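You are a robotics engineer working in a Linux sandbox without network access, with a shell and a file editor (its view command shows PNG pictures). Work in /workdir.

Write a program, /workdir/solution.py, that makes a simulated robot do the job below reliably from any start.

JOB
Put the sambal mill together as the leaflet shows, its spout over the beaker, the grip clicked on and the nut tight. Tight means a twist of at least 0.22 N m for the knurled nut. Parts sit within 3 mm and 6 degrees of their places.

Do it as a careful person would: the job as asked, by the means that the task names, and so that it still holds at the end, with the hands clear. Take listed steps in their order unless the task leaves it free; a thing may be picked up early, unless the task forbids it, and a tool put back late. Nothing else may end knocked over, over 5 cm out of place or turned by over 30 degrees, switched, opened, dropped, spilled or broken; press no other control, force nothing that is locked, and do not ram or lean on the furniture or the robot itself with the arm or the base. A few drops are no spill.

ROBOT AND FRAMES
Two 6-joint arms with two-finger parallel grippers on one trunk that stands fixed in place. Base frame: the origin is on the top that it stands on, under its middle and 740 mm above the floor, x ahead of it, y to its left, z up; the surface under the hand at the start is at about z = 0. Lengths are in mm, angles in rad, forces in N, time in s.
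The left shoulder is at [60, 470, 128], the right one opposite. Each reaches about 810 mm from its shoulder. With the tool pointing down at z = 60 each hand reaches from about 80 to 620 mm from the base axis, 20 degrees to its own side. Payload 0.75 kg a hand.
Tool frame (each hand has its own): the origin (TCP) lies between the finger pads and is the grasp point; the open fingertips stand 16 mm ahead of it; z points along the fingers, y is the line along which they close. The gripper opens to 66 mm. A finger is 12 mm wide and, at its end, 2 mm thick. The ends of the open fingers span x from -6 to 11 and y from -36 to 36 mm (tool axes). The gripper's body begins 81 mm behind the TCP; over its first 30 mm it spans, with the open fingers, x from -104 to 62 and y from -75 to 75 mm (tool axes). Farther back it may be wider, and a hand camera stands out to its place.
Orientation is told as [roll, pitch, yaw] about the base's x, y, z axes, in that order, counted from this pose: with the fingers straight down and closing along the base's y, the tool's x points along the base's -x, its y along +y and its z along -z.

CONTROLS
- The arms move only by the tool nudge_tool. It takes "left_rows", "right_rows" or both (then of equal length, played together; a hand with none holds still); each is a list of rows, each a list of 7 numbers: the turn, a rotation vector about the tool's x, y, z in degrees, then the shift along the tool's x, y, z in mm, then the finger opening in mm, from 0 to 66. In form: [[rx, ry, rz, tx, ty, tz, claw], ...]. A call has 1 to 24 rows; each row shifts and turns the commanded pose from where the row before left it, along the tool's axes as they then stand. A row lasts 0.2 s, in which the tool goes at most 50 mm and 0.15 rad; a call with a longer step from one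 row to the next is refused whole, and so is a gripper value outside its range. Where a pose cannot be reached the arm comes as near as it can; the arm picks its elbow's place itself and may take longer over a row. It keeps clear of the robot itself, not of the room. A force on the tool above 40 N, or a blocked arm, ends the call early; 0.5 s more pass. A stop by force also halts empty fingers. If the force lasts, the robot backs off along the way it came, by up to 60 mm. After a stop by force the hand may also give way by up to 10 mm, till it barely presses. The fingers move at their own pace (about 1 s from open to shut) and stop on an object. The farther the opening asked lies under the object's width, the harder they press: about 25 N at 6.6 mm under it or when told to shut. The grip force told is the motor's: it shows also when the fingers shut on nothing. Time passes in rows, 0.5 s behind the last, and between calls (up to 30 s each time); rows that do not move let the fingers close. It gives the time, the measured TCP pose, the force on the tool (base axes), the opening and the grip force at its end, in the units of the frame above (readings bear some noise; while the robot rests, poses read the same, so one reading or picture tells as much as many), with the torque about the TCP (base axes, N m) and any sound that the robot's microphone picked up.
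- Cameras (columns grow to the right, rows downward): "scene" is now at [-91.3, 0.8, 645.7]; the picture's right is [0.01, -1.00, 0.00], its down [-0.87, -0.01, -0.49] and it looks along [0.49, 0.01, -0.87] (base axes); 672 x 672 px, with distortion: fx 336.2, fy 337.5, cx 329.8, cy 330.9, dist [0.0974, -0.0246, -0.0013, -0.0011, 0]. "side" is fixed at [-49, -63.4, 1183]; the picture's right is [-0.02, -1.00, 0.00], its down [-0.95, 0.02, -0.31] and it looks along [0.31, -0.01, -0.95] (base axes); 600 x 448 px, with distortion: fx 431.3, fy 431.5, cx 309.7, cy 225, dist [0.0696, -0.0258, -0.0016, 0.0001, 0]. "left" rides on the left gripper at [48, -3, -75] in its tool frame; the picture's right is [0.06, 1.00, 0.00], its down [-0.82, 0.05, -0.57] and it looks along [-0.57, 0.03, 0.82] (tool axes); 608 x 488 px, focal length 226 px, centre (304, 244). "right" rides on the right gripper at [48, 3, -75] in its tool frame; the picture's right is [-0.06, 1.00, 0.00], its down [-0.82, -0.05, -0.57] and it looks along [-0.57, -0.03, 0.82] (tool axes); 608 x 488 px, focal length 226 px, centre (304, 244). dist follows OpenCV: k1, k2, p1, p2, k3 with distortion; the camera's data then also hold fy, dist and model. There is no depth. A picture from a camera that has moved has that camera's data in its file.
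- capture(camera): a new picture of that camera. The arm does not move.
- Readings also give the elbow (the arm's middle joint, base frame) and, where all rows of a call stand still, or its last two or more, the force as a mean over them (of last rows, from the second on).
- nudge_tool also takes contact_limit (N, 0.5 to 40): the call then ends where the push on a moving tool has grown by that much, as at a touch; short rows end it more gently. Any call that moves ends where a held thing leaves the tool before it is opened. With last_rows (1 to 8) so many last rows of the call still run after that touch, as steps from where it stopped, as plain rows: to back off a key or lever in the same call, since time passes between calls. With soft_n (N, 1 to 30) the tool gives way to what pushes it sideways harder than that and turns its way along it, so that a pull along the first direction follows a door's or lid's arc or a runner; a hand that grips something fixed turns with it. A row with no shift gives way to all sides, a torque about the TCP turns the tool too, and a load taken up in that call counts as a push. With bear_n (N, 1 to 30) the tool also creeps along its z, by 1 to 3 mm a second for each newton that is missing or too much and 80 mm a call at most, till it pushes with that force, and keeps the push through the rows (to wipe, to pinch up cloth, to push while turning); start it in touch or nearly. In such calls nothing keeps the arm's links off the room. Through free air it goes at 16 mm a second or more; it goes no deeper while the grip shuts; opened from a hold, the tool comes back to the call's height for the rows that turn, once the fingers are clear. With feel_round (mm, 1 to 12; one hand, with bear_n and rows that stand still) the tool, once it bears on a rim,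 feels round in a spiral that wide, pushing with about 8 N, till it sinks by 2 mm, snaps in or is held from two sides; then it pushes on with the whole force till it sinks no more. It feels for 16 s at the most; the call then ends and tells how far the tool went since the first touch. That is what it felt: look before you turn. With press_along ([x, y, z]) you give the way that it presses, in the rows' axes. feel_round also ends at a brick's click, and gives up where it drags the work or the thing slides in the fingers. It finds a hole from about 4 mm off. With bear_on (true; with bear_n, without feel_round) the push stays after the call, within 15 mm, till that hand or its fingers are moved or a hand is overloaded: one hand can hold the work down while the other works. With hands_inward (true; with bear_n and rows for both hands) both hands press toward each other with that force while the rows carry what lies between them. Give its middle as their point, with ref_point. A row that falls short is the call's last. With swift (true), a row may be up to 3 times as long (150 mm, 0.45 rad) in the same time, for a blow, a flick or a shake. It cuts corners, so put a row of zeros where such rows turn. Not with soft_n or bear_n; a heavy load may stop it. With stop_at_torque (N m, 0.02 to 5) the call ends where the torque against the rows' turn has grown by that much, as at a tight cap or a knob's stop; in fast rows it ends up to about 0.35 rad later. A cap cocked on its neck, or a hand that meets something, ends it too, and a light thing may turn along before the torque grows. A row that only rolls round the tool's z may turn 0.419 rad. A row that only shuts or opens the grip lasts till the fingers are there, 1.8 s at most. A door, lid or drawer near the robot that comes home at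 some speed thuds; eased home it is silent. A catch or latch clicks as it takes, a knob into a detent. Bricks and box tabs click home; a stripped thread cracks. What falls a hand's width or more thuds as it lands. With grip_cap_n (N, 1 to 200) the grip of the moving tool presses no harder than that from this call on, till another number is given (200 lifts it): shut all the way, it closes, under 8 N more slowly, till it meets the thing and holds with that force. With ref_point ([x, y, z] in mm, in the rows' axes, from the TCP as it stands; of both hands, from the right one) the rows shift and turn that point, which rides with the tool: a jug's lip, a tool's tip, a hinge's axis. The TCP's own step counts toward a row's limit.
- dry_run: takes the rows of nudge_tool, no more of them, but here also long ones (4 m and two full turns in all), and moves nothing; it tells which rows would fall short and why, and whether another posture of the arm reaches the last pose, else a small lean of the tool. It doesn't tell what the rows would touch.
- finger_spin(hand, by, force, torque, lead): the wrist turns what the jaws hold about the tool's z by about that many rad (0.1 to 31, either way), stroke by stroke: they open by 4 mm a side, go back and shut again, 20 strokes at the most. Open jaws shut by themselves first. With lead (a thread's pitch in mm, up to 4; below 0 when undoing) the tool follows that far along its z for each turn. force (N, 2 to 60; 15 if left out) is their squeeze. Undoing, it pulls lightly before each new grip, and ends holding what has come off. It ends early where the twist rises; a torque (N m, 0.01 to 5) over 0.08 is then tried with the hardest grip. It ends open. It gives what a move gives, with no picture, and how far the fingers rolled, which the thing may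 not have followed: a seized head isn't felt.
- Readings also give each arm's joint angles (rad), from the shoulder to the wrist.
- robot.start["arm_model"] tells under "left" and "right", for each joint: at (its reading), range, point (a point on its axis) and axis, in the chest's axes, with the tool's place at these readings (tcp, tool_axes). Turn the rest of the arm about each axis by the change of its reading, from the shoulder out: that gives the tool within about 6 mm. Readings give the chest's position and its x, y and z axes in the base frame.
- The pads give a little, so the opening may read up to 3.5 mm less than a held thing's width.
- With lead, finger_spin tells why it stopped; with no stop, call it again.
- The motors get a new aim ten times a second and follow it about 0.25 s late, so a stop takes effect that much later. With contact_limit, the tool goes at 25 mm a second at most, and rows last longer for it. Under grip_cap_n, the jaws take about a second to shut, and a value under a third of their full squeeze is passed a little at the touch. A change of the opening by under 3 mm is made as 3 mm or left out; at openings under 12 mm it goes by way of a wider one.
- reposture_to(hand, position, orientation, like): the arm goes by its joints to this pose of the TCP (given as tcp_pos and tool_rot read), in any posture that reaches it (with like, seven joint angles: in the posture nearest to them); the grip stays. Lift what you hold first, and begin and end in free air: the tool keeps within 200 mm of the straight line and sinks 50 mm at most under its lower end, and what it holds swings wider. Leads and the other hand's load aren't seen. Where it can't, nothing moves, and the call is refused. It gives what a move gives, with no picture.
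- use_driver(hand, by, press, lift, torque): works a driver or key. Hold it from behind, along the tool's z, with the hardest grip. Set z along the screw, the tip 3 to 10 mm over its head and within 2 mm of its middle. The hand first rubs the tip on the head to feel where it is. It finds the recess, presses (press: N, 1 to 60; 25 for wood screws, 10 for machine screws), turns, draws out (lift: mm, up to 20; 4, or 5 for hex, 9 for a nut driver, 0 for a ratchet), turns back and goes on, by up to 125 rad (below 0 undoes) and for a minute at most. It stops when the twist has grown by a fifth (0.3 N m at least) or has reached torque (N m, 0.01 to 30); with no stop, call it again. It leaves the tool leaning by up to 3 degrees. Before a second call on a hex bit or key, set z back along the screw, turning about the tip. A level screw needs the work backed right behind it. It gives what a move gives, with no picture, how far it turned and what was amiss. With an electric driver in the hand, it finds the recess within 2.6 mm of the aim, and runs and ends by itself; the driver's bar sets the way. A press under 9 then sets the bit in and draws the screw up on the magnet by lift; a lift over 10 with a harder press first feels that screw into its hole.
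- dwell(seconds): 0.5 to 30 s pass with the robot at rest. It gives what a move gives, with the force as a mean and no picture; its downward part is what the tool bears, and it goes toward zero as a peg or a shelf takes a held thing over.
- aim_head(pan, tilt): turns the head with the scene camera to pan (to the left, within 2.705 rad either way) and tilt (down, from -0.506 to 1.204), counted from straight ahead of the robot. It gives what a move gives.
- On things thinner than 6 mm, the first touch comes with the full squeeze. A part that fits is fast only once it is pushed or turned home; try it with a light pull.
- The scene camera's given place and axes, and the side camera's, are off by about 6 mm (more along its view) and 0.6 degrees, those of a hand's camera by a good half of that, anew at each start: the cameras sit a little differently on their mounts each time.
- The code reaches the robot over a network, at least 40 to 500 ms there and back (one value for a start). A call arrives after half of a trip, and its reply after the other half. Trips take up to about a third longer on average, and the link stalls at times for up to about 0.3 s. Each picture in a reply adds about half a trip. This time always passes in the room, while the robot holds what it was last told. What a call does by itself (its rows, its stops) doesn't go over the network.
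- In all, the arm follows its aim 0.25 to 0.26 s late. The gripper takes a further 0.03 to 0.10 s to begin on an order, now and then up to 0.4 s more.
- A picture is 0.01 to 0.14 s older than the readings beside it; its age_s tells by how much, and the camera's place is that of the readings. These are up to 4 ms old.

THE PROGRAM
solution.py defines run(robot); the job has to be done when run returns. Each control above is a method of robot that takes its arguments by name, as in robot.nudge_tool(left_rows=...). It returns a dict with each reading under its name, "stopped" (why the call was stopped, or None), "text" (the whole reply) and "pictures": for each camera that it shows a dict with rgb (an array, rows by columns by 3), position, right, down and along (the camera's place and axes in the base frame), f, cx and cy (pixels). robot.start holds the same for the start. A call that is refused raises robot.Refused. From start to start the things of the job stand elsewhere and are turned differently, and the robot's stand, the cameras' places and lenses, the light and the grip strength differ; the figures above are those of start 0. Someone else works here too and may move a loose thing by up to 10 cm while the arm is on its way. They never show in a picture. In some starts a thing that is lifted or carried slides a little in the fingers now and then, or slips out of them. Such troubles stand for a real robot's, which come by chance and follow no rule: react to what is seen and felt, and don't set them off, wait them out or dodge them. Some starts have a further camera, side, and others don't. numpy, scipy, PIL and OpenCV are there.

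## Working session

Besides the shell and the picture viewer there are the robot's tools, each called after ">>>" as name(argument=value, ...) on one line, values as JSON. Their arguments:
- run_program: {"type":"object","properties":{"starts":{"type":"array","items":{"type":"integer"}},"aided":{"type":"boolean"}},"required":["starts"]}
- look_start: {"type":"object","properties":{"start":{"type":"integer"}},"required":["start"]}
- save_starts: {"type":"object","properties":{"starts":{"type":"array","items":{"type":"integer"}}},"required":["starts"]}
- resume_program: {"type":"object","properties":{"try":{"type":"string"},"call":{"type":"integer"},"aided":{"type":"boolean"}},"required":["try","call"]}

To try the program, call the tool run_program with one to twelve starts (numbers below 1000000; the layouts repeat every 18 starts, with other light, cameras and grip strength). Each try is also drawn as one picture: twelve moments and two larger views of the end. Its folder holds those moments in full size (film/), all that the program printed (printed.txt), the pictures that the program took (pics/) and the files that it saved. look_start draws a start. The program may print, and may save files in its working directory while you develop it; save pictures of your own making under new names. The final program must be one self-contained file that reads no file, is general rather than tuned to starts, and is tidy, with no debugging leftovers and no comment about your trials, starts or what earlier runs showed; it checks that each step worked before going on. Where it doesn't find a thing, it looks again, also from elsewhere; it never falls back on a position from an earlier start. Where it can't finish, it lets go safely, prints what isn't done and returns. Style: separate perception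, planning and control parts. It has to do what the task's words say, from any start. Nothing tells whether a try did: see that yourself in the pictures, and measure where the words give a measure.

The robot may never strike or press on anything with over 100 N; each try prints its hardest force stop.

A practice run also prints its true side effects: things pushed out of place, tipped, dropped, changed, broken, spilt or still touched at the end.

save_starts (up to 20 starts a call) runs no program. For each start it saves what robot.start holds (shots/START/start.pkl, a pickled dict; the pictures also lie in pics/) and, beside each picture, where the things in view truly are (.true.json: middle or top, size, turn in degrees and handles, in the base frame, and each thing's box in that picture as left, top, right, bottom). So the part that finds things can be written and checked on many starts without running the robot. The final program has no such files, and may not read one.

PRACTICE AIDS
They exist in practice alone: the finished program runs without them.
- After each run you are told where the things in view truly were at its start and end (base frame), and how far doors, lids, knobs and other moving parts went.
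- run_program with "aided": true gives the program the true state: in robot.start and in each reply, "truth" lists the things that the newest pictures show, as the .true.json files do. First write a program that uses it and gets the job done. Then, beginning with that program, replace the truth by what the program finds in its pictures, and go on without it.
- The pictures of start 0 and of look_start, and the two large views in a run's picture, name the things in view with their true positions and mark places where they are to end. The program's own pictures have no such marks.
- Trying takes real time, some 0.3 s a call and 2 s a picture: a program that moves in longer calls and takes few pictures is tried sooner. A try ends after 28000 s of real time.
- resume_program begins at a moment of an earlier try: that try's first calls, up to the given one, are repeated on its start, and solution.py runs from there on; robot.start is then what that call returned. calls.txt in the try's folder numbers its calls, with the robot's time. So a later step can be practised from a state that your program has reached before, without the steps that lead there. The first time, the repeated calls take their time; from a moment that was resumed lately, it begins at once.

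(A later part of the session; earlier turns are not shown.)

```bash
cd /workdir/dev/src; cat d_survey.py f_kin.py k_arm.py; cat ../rec.py ../tools.py ../truth.py
```

```text
# ======================================================================================================
# Perception: finding the things on the table
# ======================================================================================================

TABLE_X, TABLE_Y, CELL = (-190.0, 720.0), (-580.0, 580.0), 2.5
TABLE_GRID = np.stack(np.meshgrid(np.arange(*TABLE_X, CELL), np.arange(*TABLE_Y, CELL), indexing='ij'), -1)

# Of each part: its colour, the radius and height of its bulk, and the yaws at which it looks different.
LOOKS = {'beaker': ('grey', 26, 36, (0,)), 'pan': ('grey', 52, 20, range(0, 360, 12)),
         'stone': ('dark', 28, 14, range(0, 90, 15)), 'spacer': ('brass', 9, 6, (0,)),
         'runner': ('dark', 29, 18, (0, 15, 30, 45)), 'hopper': ('grey', 48, 36, (0,)),
         'crank': ('green', 16, 9, range(0, 360, 8)), 'spring': ('grey', 10, 9, (0,)), 'nut': ('brass', 16, 9, (0,)),
         'grip': ('wood', 16, 14, range(0, 360, 15))}
LYING = frame((0, 0, 14.0), turn('y', -84)) @ frame((0, 0, -24))


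def ramp(values, low, high):
    return np.clip((values - low) / (high - low), 0, 1).astype(np.float32)


def from_above(view, layer, z):
    """A layer of the picture, laid out on the table's grid at this height."""
    pixels = view.project(np.dstack([TABLE_GRID, np.full(TABLE_GRID.shape[:2], z)])).astype(np.float32)
    return cv2.remap(layer.astype(np.float32), pixels[..., 0], pixels[..., 1], cv2.INTER_LINEAR)


def colour_layers(view):
    """How much each pixel looks like each material, judged against the bare table around it."""
    tone = np.log(cv2.GaussianBlur(view.rgb.astype(np.float32), (0, 0), 0.7) + 3)
    tone = np.dstack([tone.mean(2), tone[..., 0] - tone[..., 1], tone[..., 1] - tone[..., 2]])
    spots = view.project(np.dstack([TABLE_GRID, np.zeros(TABLE_GRID.shape[:2])])[20:-80:3, 40:-40:3].reshape(-1, 3))
    spots = np.round(spots[view.shows(spots)]).astype(np.intp)
    table = np.median(tone[spots[:, 1], spots[:, 0]], 0)
    for limits in ((0.3, 0.06, 0.08), (0.12, 0.04, 0.05)):
        bare = ((np.abs(tone - table) < limits).all(2) & ~view.blocked).astype(np.float32)[..., None]
        sums = cv2.blur(cv2.blur(np.dstack([tone * bare, bare]), (61, 61)), (61, 61))
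        table = (sums[..., :3] + 0.02 * table) / (sums[..., 3:] + 0.02)
    light, red, yellow = np.moveaxis(tone - table, 2, 0)
    grey = ramp(np.abs(red), 0.16, 0.1) * ramp(yellow, 0.16, 0.08) * ramp(light + 2 * yellow, -0.16, -0.36)
    layers = {'grey': grey, 'dark': grey * ramp(light, -0.35, -0.55), 'green': ramp(red, -0.12, -0.25),
              'brass': ramp(yellow - red, 0.05, 0.2) * ramp(red, -0.02, 0.05),
              'wood': ramp(red, 0.16, 0.28) * ramp(red, 0.9, 0.7) * ramp(yellow - red, 0.15, 0.0),
              'any': np.maximum(ramp(light, -0.25, -0.45), ramp(np.hypot(red, yellow), 0.12, 0.2))}
    return {name: layer * ~view.blocked for name, layer in layers.items()}


def peaks(scores, count, floor, apart):
    """Table positions of the highest local peaks."""
    found = np.argwhere((scores == ndimage.maximum_filter(scores, int(apart / CELL))) & (scores > floor))
    found = found[np.argsort(-scores[found[:, 0], found[:, 1]])[:count]]
    return TABLE_GRID[found[:, 0], found[:, 1]]


def disc_mean(grid, radius):
    size = 2 * int(round(radius / CELL)) + 1
    disc = cv2.getStructuringElement(cv2.MORPH_ELLIPSE, (size, size)).astype(np.float32)
    return cv2.filter2D(grid, -1, disc / disc.sum())


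def covered_by(view, things, border):
    return np.any([silhouette(view, shape, pose, border) for shape, pose in things], 0)


def find_base(view):
    """The base's fit in a picture of the whole table, or None."""
    green = from_above(view, colour_layers(view)['green'], PLATE_TOP)
    middles = peaks(disc_mean(green, 70), 1, 0.3, 100)
    if not len(middles):
        return None
    starts = [standing(*middles[0], 0, yaw) @ frame((25, 0, 0)) for yaw in range(0, 360, 6)]
    fit = seek_shape(view, SHAPES['base'], starts, (10, 10, 6, 0.7, 0.7, 4), 36, ROBOT_BODY, keep=5)
    return fit if fit.score > 0.3 else None


def find_leaflet(view, base):
    """The pose of the leaflet, which leans somewhere behind the base, or None."""
    starts = [standing(base[0, 3] + 200, y, 0, yaw) @ frame(axes=turn('y', 26))
              for y in (-280, 0, 280) for yaw in (-4, 0, 4)]
    fit = seek_shape(view, SHAPES['leaflet'], starts, (10, 10, 4, 0.7, 2, 4), 145, keep=5)
    return fit.pose if fit.score > 0.3 else None


def find_clutter(view, known):
    """Points that stand for whatever else lies on the table."""
    strange = colour_layers(view)['any'] * ~covered_by(view, known, 9)
    cells = TABLE_GRID[::4, ::4][(disc_mean(from_above(view, strange, 10), 8) > 0.5)[::4, ::4]]
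    return np.vstack([np.c_[cells, np.full(len(cells), z)] for z in (10, 30, 50)])


def sightings(view, names, known):
    """(merit, name, pose) wherever one of the named parts may be; known lists the (shape, pose) of all else."""
    free = ~covered_by(view, known, 2)
    layers = {name: layer * free for name, layer in colour_layers(view).items()}
    found = []
    for name in names:
        colour, radius, height, _ = LOOKS[name]
        shape, layer = SHAPES[name], layers[colour]
        grid = from_above(view, layer, height)
        around = from_above(view, np.maximum(layer, layers['any']), height)
        near, wide = 1.1 * radius + 5, 1.5 * radius + 14
        rim = (disc_mean(around, wide) * wide ** 2 - disc_mean(around, near) * near ** 2) / (wide ** 2 - near ** 2)
        for x, y in peaks(disc_mean(grid, radius) - rim, 5, 0.12, 2 * radius):
            start = standing(x, y) @ (LYING if name == 'grip' else np.eye(4))
            fit = seek_resting(view, name, start, 10 + 0.15 * radius, known)
            inside = silhouette(view, shape, fit.pose) & free & ~view.blocked
            outside = silhouette(view, shape, fit.pose, 5) & ~silhouette(view, shape, fit.pose, 2)
            if inside.any() and outside.any():
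                shown = min(1.0, 1.6 * inside.sum() / silhouette(view, shape, fit.pose).sum())
                filled = min(1.0, layer[inside].mean() / 0.45)
                found.append((fit.score * shown * filled * (1 - layer[outside].mean()) ** 2, name, fit.pose))
    return found


def share_out(found):
    """Gives each part at most one place and each place at most one part, so that the merits add up best."""
    names, places, best = sorted({name for _, name, _ in found}), [], {}
    for merit, name, pose in sorted(found, key=lambda entry: -entry[0]):
        middle = middle_of(name, pose)[:2]
        near = [np.linalg.norm(middle - place) < 0.7 * (LOOKS[name][1] + radius) + 8 for place, radius in places]
        if not any(near):
            places.append((middle, LOOKS[name][1]))
        if merit > 0.25:
            best.setdefault((names.index(name), (near + [True]).index(True)), (merit, pose))
    merits = np.zeros((len(names), len(places)))
    for at, (merit, _) in best.items():
        merits[at] = merit ** 2
    return {names[row]: best[row, column][1] for row, column in zip(*linear_sum_assignment(-merits))
            if (row, column) in best}


def middle_of(name, pose):
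    return carry(pose, (0, 0, SHAPES[name].high[2] / 2))


def seek_resting(view, name, start, reach, others, doubt=(6, 6, 2, 0.6, 0.6, 6)):
    """Seeks a part that rests on the table near the start, at any yaw."""
    middle = middle_of(name, start)
    starts = [frame(middle, turn('z', yaw)) @ shifted(start, -middle) for yaw in LOOKS[name][3]]
    return seek_shape(view, SHAPES[name], starts, doubt, reach, others, keep=3 if len(starts) < 5 else 6)


# ======================================================================================================
# Planning: the arms' kinematics
# ======================================================================================================

SHOULDERS = {'left': np.array([60.0, 470.0, 128.0]), 'right': np.array([60.0, -470.0, 128.0])}
JOINT_LOW = np.array([-170.0, -100.0, 6.0, -170.0, 10.0, -171.0])
JOINT_HIGH = np.array([170.0, 66.0, 172.0, 170.0, 122.0, 171.0])
UPPER_ARM, FOREARM, HAND = np.array([60.0, 0.0, 300.0]), 300.0, 200.0
TOOL_DOWN = np.diag([-1.0, 1.0, -1.0])


def about_z_then_y(first, second):
    a, b = np.radians(first), np.radians(second)
    ca, sa, cb, sb = np.cos(a), np.sin(a), np.cos(b), np.sin(b)
    return np.array([[ca * cb, -sa, ca * sb], [sa * cb, ca, sa * sb], [-sb, 0.0, cb]])


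def arm_points(side, joints):
    """Elbow, wrist and tool pose at these joint angles."""
    elbow = SHOULDERS[side] + about_z_then_y(joints[0], joints[1]) @ UPPER_ARM
    forearm = about_z_then_y(joints[0], joints[1] + joints[2])
    wrist = elbow + FOREARM * forearm[:, 2]
    axes = forearm @ about_z_then_y(joints[3], joints[4]) @ about_z_then_y(joints[5], 0.0)
    return elbow, wrist, frame(wrist + HAND * axes[:, 2], axes)


def tool_pose(side, joints):
    return arm_points(side, joints)[2]


def joints_for(side, pose):
    """Joint angles for a tool pose, elbow up; a pose out of reach gives the stretched arm."""
    wrist = pose[:3, 3] - HAND * pose[:3, 2] - SHOULDERS[side]
    upper, crook = np.linalg.norm(UPPER_ARM), np.arctan2(UPPER_ARM[0], UPPER_ARM[2])
    bend = np.arccos(np.clip((wrist @ wrist - upper ** 2 - FOREARM ** 2) / (2 * upper * FOREARM), -1, 1))
    lean = np.arctan2(np.hypot(wrist[0], wrist[1]), wrist[2]) \
        - np.arctan2(FOREARM * np.sin(bend), upper + FOREARM * np.cos(bend))
    heading = np.arctan2(wrist[1], wrist[0])
    hand = about_z_then_y(np.degrees(heading), np.degrees(lean + bend)).T @ pose[:3, :3]
    return np.degrees([heading, lean - crook, bend + crook, np.arctan2(hand[1, 2], hand[0, 2]),
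                       np.arccos(np.clip(hand[2, 2], -1, 1)), np.arctan2(hand[2, 1], -hand[2, 0])])


def joint_room(joints):
    """Degrees to the nearest joint limit or to the stretched elbow; below zero the pose is not to be had."""
    return min((joints - JOINT_LOW).min(), (JOINT_HIGH - joints).min(), joints[2] - 30.0)


def hand_axes(azimuth, lean, camera_up=False):
    """Fingers that lean from straight down toward the azimuth and close level, across that direction."""
    return about_z_then_y(azimuth, -lean) @ about_z_then_y(180.0 * camera_up, 0.0) @ TOOL_DOWN


# ======================================================================================================
# Control: one arm
# ======================================================================================================

class Motors:
    """Drives one arm in the terms of its own readings and makes up for the friction of its joints."""

    def __init__(self, robot, side):
        self.robot, self.side = robot, side
        self.reply = robot.start
        self.command = self.pose
        self.claw = 66.0
        self.lag_up = np.array([0.4, 0.65, 0.05, 0.5, 0.4, 0.45])
        self.lag_down = np.array([-0.4, -0.38, -0.95, -0.5, -0.1, -0.45])

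    def read(self, name):
        return self.reply[f'{self.side}_{name}']

    @property
    def pose(self):
        return frame(self.read('tcp_pos'), Rotation.from_euler('xyz', self.read('tool_rot')).as_matrix() @ TOOL_DOWN)

    @property
    def joints(self):
        return joints_for(self.side, self.pose)

    @property
    def aim(self):
        return joints_for(self.side, self.command)

    @property
    def sag(self):
        return (self.lag_up + self.lag_down) / 2

    def send(self, aims, **options):
        """Commands one row for each of these joint aims; tells whether they all ran."""
        for first in range(0, len(aims), 24):
            rows, pose = [], self.command
            for aim in aims[first:first + 24]:
                step, pose = inverse(pose) @ tool_pose(self.side, aim), tool_pose(self.side, aim)
                rows.append([float(value) for value in (*rotvec(step[:3, :3]), *step[:3, 3], self.claw)])
            self.reply = self.robot.nudge_tool(**{f'{self.side}_rows': rows}, **options)
            if self.reply['stopped'] or 'short' in self.reply['text']:
                self.command = self.pose
                return False
            self.command = pose
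        return True

    def steps(self, start, end, speed=40.0):
        """Joint aims from start to end, so close that each is one row."""
        poses = [tool_pose(self.side, start + share * (end - start)) for share in np.linspace(0, 1, 9)]
        moves = np.array([step_between(a, b) for a, b in zip(poses, poses[1:])])
        count = max(np.linalg.norm(moves[:, :3], axis=1).max() * 8 / speed,
                    np.linalg.norm(moves[:, 3:], axis=1).max() * 8 / min(7.5, speed / 3),
                    np.abs(end - start).max() / 10, 1)
        count = int(np.ceil(count))
        return [start + (end - start) * (k + 1) / count for k in range(count)]

    def lead(self, change):
        """How far the aims must run ahead of joints that are to change by this much."""
        return np.where(change > 0.012, self.lag_up, np.where(change < -0.012, self.lag_down, self.sag))

    def creep(self, target, speed=6.0):
        """One slow move to these joint angles that ends with the joints relaxed; learns from what it misses."""
        start = self.joints
        change = target - start
        aims = [aim + self.lead(change) for aim in self.steps(start, target, speed)]
        ran = self.send(self.steps(self.aim, aims[0], 30.0)[:-1] + aims + [aims[-1], aims[-1], target + self.sag])
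        missed = np.clip(target - self.joints, -0.25, 0.25)
        self.lag_up += 0.7 * missed * (change > 0.012)
        self.lag_down += 0.7 * missed * (change < -0.012)
        return ran


import pickle
np.set_printoptions(suppress=True, precision=2, linewidth=170)
class Rec:
    """records every reply (without pixels) in log.pkl"""
    def __init__(s, robot):
        s._r = robot; s.start = robot.start; s.Refused = robot.Refused; s.log = [('start', {}, s._strip(robot.start))]
    def _strip(s, r):
        r = dict(r); r['pictures'] = {k: {a: b for a, b in v.items() if a != 'rgb'} for k, v in r.get('pictures', {}).items()}; return r
    def __getattr__(s, n):
        f = getattr(s._r, n)
        def g(**kw):
            r = f(**kw); s.log.append((n, kw, s._strip(r))); return r
        return g
    def save(s): pickle.dump(s.log, open('log.pkl', 'wb'))
import json, glob, pickle, sys, os, time
import numpy as np, cv2
from PIL import Image, ImageDraw
np.set_printoptions(suppress=True, precision=2, linewidth=170)
for _f in sorted(glob.glob('/workdir/dev/src/*.py')):
    exec(compile(open(_f).read(), _f, 'exec'))
def loadv(path):
    d = json.load(open(path.replace('.png', '.json'))); d['rgb'] = np.array(Image.open(path).convert('RGB'))
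    return View(d)
def overlay(view, items, scale=3, box=None, pad=12, others=(), gamma=0.7, size=None, text=None):
    pix = []
    for k, (shape, pose) in enumerate(items):
        t = Trace(view, shape, pose, [o for j, o in enumerate(items) if j != k] + list(others))
        pix.append(t.place(pose)[1])
    if box is None:
        allp = np.vstack(pix)
        if len(allp) == 0: allp = np.array([[0, 0], view.size])
        lo = np.maximum(allp.min(0)-pad, 0).astype(int); hi = np.minimum(allp.max(0)+pad, view.size).astype(int)
        box = (*lo, *hi)
    if size: scale = size/max(box[2]-box[0], box[3]-box[1])
    im = Image.fromarray((255*(view.rgb/255.)**gamma).astype(np.uint8)).crop(box)
    im = im.resize((int(im.width*scale), int(im.height*scale)), Image.BICUBIC)
    d = ImageDraw.Draw(im)
    for k, P in enumerate(pix):
        for u, v in (P+0.5-box[:2])*scale:
            d.rectangle((u-0.5, v-0.5, u+0.5, v+0.5), fill=[(255, 0, 0), (0, 80, 255), (255, 0, 255), (255, 255, 0)][k % 4])
    if text: d.text((2, 2), text, fill=(255, 0, 255))
    return im
def tile(ims, out, cols=4):
    w = max(i.width for i in ims); h = max(i.height for i in ims)
    W = Image.new('RGB', (w*min(cols, len(ims)), h*((len(ims)+cols-1)//cols)))
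    for i, im in enumerate(ims): W.paste(im, ((i % cols)*w, (i//cols)*h))
    W.save(out)
def search(view, shape, pose, doubt, n=150, keep=6, others=(), seed=0):
    rng = np.random.default_rng(seed); tr = Trace(view, shape, pose, others)
    c = [stepped(pose, rng.normal(size=6)*doubt*0.8) for _ in range(n*10)]
    s = [tr.score(p, 1.4) for p in c]
    fits = [fit_shape(view, shape, c[i], doubt, others, prior=pose) for i in np.argsort(s)[::-1][:keep]]
    return max(fits, key=lambda f: f.score)
def report(shape, obs, spread=1.3):
    """joint LSQ of per-edge offsets (fixed poses)"""
    acc = {}
    for view, pose, others in obs:
        t = Trace(view, shape, pose, others); off, w, ch = t.match(pose, spread); pull = ch[:, :3] @ pose[:3, :3]
        for l in np.unique(t.labels):
            m = t.labels == l; nm = shape.names[l]
            if nm[0] == 'line':
                tg = t.tangents[m][0]; a = unit(np.cross(tg, UP)) if abs(tg[2]) < .9 else np.array([1., 0, 0]); b = UP if abs(tg[2]) < .9 else np.array([0, 1., 0])
                J = np.c_[pull[m] @ a, pull[m] @ b]
            else:
                rad = t.points[m].copy(); rad[:, :2] -= nm[-1]; rad[:, 2] = 0
                J = np.c_[(pull[m]*unit(rad)).sum(1), pull[m][:, 2]]
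            acc.setdefault(l, []).append((J, off[m], w[m], t.lengths[m]))
    for l, v in sorted(acc.items()):
        J, o, w, L = (np.concatenate([x[i] for x in v]) for i in range(4))
        d = np.linalg.solve(J.T @ (J*w[:, None]) + np.eye(2)*2, J.T @ (w*o))
        if L.sum() > 25: print(str([np.round(x, 1).tolist() if not isinstance(x, str) else x for x in shape.names[l]]).replace(' ', ''), 'd', d, 'q %.2f L %d' % (w.sum()/L.sum(), L.sum()))
exec(open('/workdir/dev/truth.py').read())
TRUE_NAMES = {'steel beaker': 'beaker', 'spouted catch pan': 'pan', 'grooved bed stone': 'stone', 'brass spacer': 'spacer', 'runner stone': 'runner', 'mill hopper': 'hopper',
              'crank arm': 'crank', 'pressure spring': 'spring', 'knurled nut': 'nut', 'wooden crank grip': 'grip'}
def true_poses(truth):
    out = {}
    for t in truth:
        n = TRUE_NAMES.get(t['name'])
        if not n: continue
        c = np.array(t['centre'], float); yaw = t['yaw']; z = c[2] - SHAPES[n].cloud[:, 2].max()/2
        if n == 'pan': p = standing(c[0], c[1], z, yaw+90) @ frame((12.5, 0, 0))
        elif n == 'crank': p = standing(c[0], c[1], z, yaw) @ frame((-39.5, 0, 0))
        elif n == 'grip' and t.get('tilt', 84) > 45: p = standing(c[0], c[1], c[2], yaw) @ frame(axes=turn('y', -84)) @ frame((0, 0, -24))
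        else: p = standing(c[0], c[1], z, yaw)
        out[n] = p
    return out
```

```bash
cd /workdir/dev; cat f2.py k1.py t_sv.py s1.py; cat ../start0/pics/000_scene.json | head -c 1200; cat shots/../../shots/0/*.true.json 2>/dev/null | head -c 100; ls ../shots/0 ../shots/0/pics ../v | head -80
```

```text
from tools import *
from scipy.optimize import least_squares
MOUNT={'left':frame((48,-2.8,-75),from_rotvec((-28.1,-26.45,83.61))),'right':frame((48,2.9,-74.5),from_rotvec((-26.89,-28.53,90.18)))}
P='/workdir/runs/010_start0/pics/'
obs=[]
for side in ('left','right'):
    fs=sorted(glob.glob(P+f'*_{side}.png'))[1:]
    for f,w in zip(fs,(65.9,45.1,25,9.9,0,50)):
        if w>0: v=loadv(f); obs.append((side,v,w))
for s in range(1,18):
    for side in ('left','right'): obs.append(((s,side),loadv(f'/workdir/shots/{s}/pics/000_{side}.png'),65.9))
keys=sorted({o[0] for o in obs},key=str)
pts0=np.array([(7.7,0.1,21.7),(-2.7,0.4,23.1),(-25.3,6.9,-49),(16.5,25,-25)],float)
def lines(pts,w):
    out=[];tg=[]
    for g in (-1,1):
        p=pts*[1,g,1]+[0,g*w/2,0]
        for a,b,n,e in ((0,1,6,.9),(1,2,30,.9),(0,3,25,.85)):
            s=np.linspace(0.03 if n>6 else .15,e,n)[:,None]; out.append(p[a]+s*(p[b]-p[a])); tg.append(np.tile(unit(p[b]-p[a]),(n,1)))
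    return np.vstack(out),np.vstack(tg)
def cam(k,off): return stepped(MOUNT[k if isinstance(k,str) else k[1]],off)
# start T from pixels
v=obs[5][1]; v.pose=MOUNT['right']
r=least_squares(lambda p:np.concatenate([v.project(p*[1,g,1]+[0,g*w/2,0])+.5-uv for g,w,uv in ((-1,65.9,(78,251)),(1,65.9,(512,225)),(-1,25,(160,245)),(1,25,(447,231)))]),pts0[3]); pts0[3]=r.x; print(r.x,r.fun)
x=np.r_[pts0.ravel(),np.zeros(6*len(keys))]
for i,k in enumerate(keys):
    _,v,w=[o for o in obs if o[0]==k][0]; v.pose=cam(k,np.zeros(6)); p,t=lines(pts0,w); sh=Shape(1.5)._edge(p,t,'f')
    f=search(v,sh,np.eye(4),np.array([2,2,3,.5,.5,.5]),n=60); x[12+6*i:18+6*i]=step_between(v.pose,inverse(f.pose)@v.pose)
for spread in (3,2,2,1.2,1,1):
    tars=[]
    for k,v,w in obs:
        i=keys.index(k); v.pose=cam(k,x[12+6*i:18+6*i]); p,t=lines(x[:12].reshape(4,3),w)
        sh=Shape(1.5)._edge(p,t,'f'); tr=Trace(v,sh,np.eye(4)); off,wt,ch=tr.match(np.eye(4),spread); _,pix,n,_=tr.place(np.eye(4))
        tars.append((pix+off[:,None]*n,n,np.sqrt(wt/tr.lengths)))
    def res(x):
        out=[]
        for (k,v,w),(pix,n,wt) in zip(obs,tars):
            i=keys.index(k); v.pose=cam(k,x[12+6*i:18+6*i]); p,t=lines(x[:12].reshape(4,3),w)
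            out.append(((v.project(p)-pix)*n).sum(1)*wt*2)
        out.append((x[12:].reshape(-1,6)/[2,2,3,.5,.5,.5]).ravel()); out.append((x[:12]-pts0.ravel())/5)
        return np.concatenate(out)
    r=least_squares(res,x,max_nfev=6); x=r.x; print(spread,np.std(r.fun))
print(x[:12].reshape(4,3)); O=x[12:].reshape(-1,6)
for s in ('left','right'):
    m=[i for i,k in enumerate(keys) if s in k]; print(s,O[m].mean(0),O[m].std(0),'start0',O[keys.index(s)])
for side in ('left','right'):
    v=loadv(sorted(glob.glob(P+f'*_{side}.png'))[-1]); B=standing(341.3,30.8,0,0)
    f=search(v,SHAPES['base'],B,np.array([12,12,12,3,3,3.]),n=200)
    i=keys.index(side); tool=inverse(f.pose)@v.pose@inverse(cam(side,O[i]))
    p=x[:12].reshape(4,3)[:2]; print(side,f.score,np.sqrt(np.diag(f.covariance)),[carry(tool,p*[1,g,1]+[0,g*25,0])[:,2] for g in(-1,1)],rotvec(tool[:3,:3]@TOOL_DOWN))
ims=[]
for j in (0,3,5,8):
    k,v,w=obs[j]; i=keys.index(k); v.pose=cam(k,O[i]); p,t=lines(x[:12].reshape(4,3),w); sh=Shape(1.5)._edge(p,t,'f')
    ims.append(overlay(v,[(sh,np.eye(4))],box=(190,175,410,285),scale=3.4))
    tr=Trace(v,sh,np.eye(4)); off,wt,ch=tr.match(np.eye(4),1.5); print(k,w,off[::4].round(1))
tile(ims,'/workdir/v/a.png',2)
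from tools import *
from scipy.optimize import least_squares
names,Ds,(par,p)=pickle.load(open('v/j3.pkl','rb'))
log=pickle.load(open('runs/006_start0/log.pkl','rb'))
caps=[(l[1]['camera'],l[2]) for l in log if l[0]=='capture']
files=sorted(glob.glob('runs/006_start0/pics/*.png'))[4:]
R0=np.diag([-1.,1,-1])
def tool(r,s): return frame(r[s+'_tcp_pos'],Rotation.from_euler('xyz',r[s+'_tool_rot']).as_matrix()@R0)
def fk(side,q):
    g=1 if side=='left' else -1
    T=frame((60,470*g,128),turn('z',q[0])@turn('y',q[1]))@frame((60,0,300),turn('y',q[2]))@frame((0,0,300),turn('z',q[3])@turn('y',q[4]))@frame((0,0,200),turn('z',q[5]))
    return T
def ikq(side,T):
    sg = 1 if side == 'left' else -1
    w = T[:3,3] - 200*T[:3,2] - np.array([60, 470*sg, 128.])
    h = np.arctan2(w[1], w[0]); r = np.hypot(w[0], w[1]); D = np.linalg.norm(w)
    a, b = np.hypot(300,60), 300.; k=np.arctan2(60,300)
    el = np.arccos(np.clip((D*D-a*a-b*b)/(2*a*b), -1, 1))
    up = np.arctan2(r, w[2]) - np.arctan2(b*np.sin(el), a+b*np.cos(el))
    e = Rotation.from_matrix(Rotation.from_euler('ZY', [h, up+el]).as_matrix().T @ T[:3,:3]).as_euler('ZYZ')
    return np.degrees([h, up-k, el+k, *e])
if __name__=='__main__':
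  last=None; data={'left':[],'right':[]}; it=iter(files)
  for l in log:
    if l[0]=='capture':
        n=next(it).split('/')[-1][:-4]
        if n in names:
            s=l[1]['camera']; v=loadv('runs/006_start0/pics/'+n+'.png'); D=Ds[names.index(n)]
            Tt=tool(last,s); M=inverse(Tt)@v.pose
            data[s].append((n,ikq(s,Tt),np.degrees(last[s+'_joint angles']),M,inverse(D)@v.pose,v.pose))
    else: last=l[2]
  print(list(caps[0][1].keys()))
  for s in data:
    d=data[s]; print(s,'mount',np.array([x[3][:3,3] for x in d]).mean(0),np.array([x[3][:3,3] for x in d]).std(0)); M=d[0][3]; print(M[:3,:3].T.round(4).tolist())
    def res(x,show=False):
        out=[]
        for n,q,_,M,Ct,Cr in d:
            st=step_between(fk(s,q+x[:6])@M@frame(x[6:9],from_rotvec(x[9:12])),Ct)
            if show: print(n,q.round(0),st[:3],st[3:])
            out+=list(st[:3]/0.7)+list(st[3:]/0.15)
        return np.r_[out,x[:6]/3,x[6:9]/3,x[9:12]/.4]
    r=least_squares(res,np.zeros(12)); print(r.x); res(r.x,True)
def run(robot):
    robot = Rec(robot); ms = {s: Motors(robot, s) for s in ('left', 'right')}
    for side, sg in (('left', 1), ('right', -1)):
        m = ms[side]; m.send(m.steps(m.aim, joints_for(side, frame((290, 480*sg, 320), hand_axes(0, 0))), 48))
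    robot.capture(camera='scene')
    robot.save()
from tools import *
from multiprocessing import Pool
def one(s):
    R='012' if s<27 else '014'
    log=pickle.load(open(f'/workdir/runs/{R}_start{s}/log.pkl','rb')); T=true_poses([r for n,k,r in log if k.get('camera')=='scene'][0]['truth'])
    v=loadv(sorted(glob.glob(f'/workdir/runs/{R}_start{s}/pics/*_scene.png'))[-1]); t0=time.time()
    b=find_base(v); t1=time.time(); l=find_leaflet(v,b.pose); t2=time.time(); known=ROBOT_BODY+[(SHAPES['base'],b.pose)]+([(SHAPES['leaflet'],l)] if l is not None else [])
    S=sightings(v,list(LOOKS),known); F=share_out(S); M={n:[m for m,k,p in S if p is F[n]][0] for n in F}; out=''
    for n in LOOKS:
        if n not in F: out+=f' {n}:NONE'; continue
        d=step_between(T[n],F[n]); per={'pan':360,'stone':90,'runner':60,'crank':360,'grip':360}.get(n)
        out+=f' {n[:3]} {M[n]:.2f}/{np.linalg.norm(d[:2]):.0f}'+(f'/{wrap(d[5],per):.0f}' if per else '')
    pickle.dump(dict(T,base=b.pose,leaflet=l),open(f'/workdir/dev/lay{s%18}.pkl','wb'))
    print(s,b.pose[:2,3].round(),'%.0f %.2f t%.0f+%.0f+%.0f'%(yaw_of(b.pose),b.score,t1-t0,t2-t1,time.time()-t2),None if l is None else l[:2,3].round(),out,flush=True)
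if __name__=='__main__': Pool(2).map(one,range(int(sys.argv[1]),int(sys.argv[2])),1)
{"position": [-91.3, 0.8, 645.7], "right": [0.0113, -0.9999, 0.0], "down": [-0.872, -0.0099, -0.4893], "along": [0.4893, 0.0055, -0.8721], "f": 336.2, "cx": 329.8, "cy": 330.9, "fy": 337.5, "dist": [0.0974, -0.0246, -0.0013, -0.0011, 0], "model": "radial", "age_s": 0.032}../shots/0:
pics
start.pkl

../shots/0/pics:
000_left.json
000_left.png
000_left.true.json
000_right.json
000_right.png
000_right.true.json
000_scene.json
000_scene.png
000_scene.true.json
000_side.json
000_side.png
000_side.true.json

../v:
a.png
a0.png
a1.png
a2.png
j2.pkl
j3.pkl
scenes0.png
scenes1.png
```

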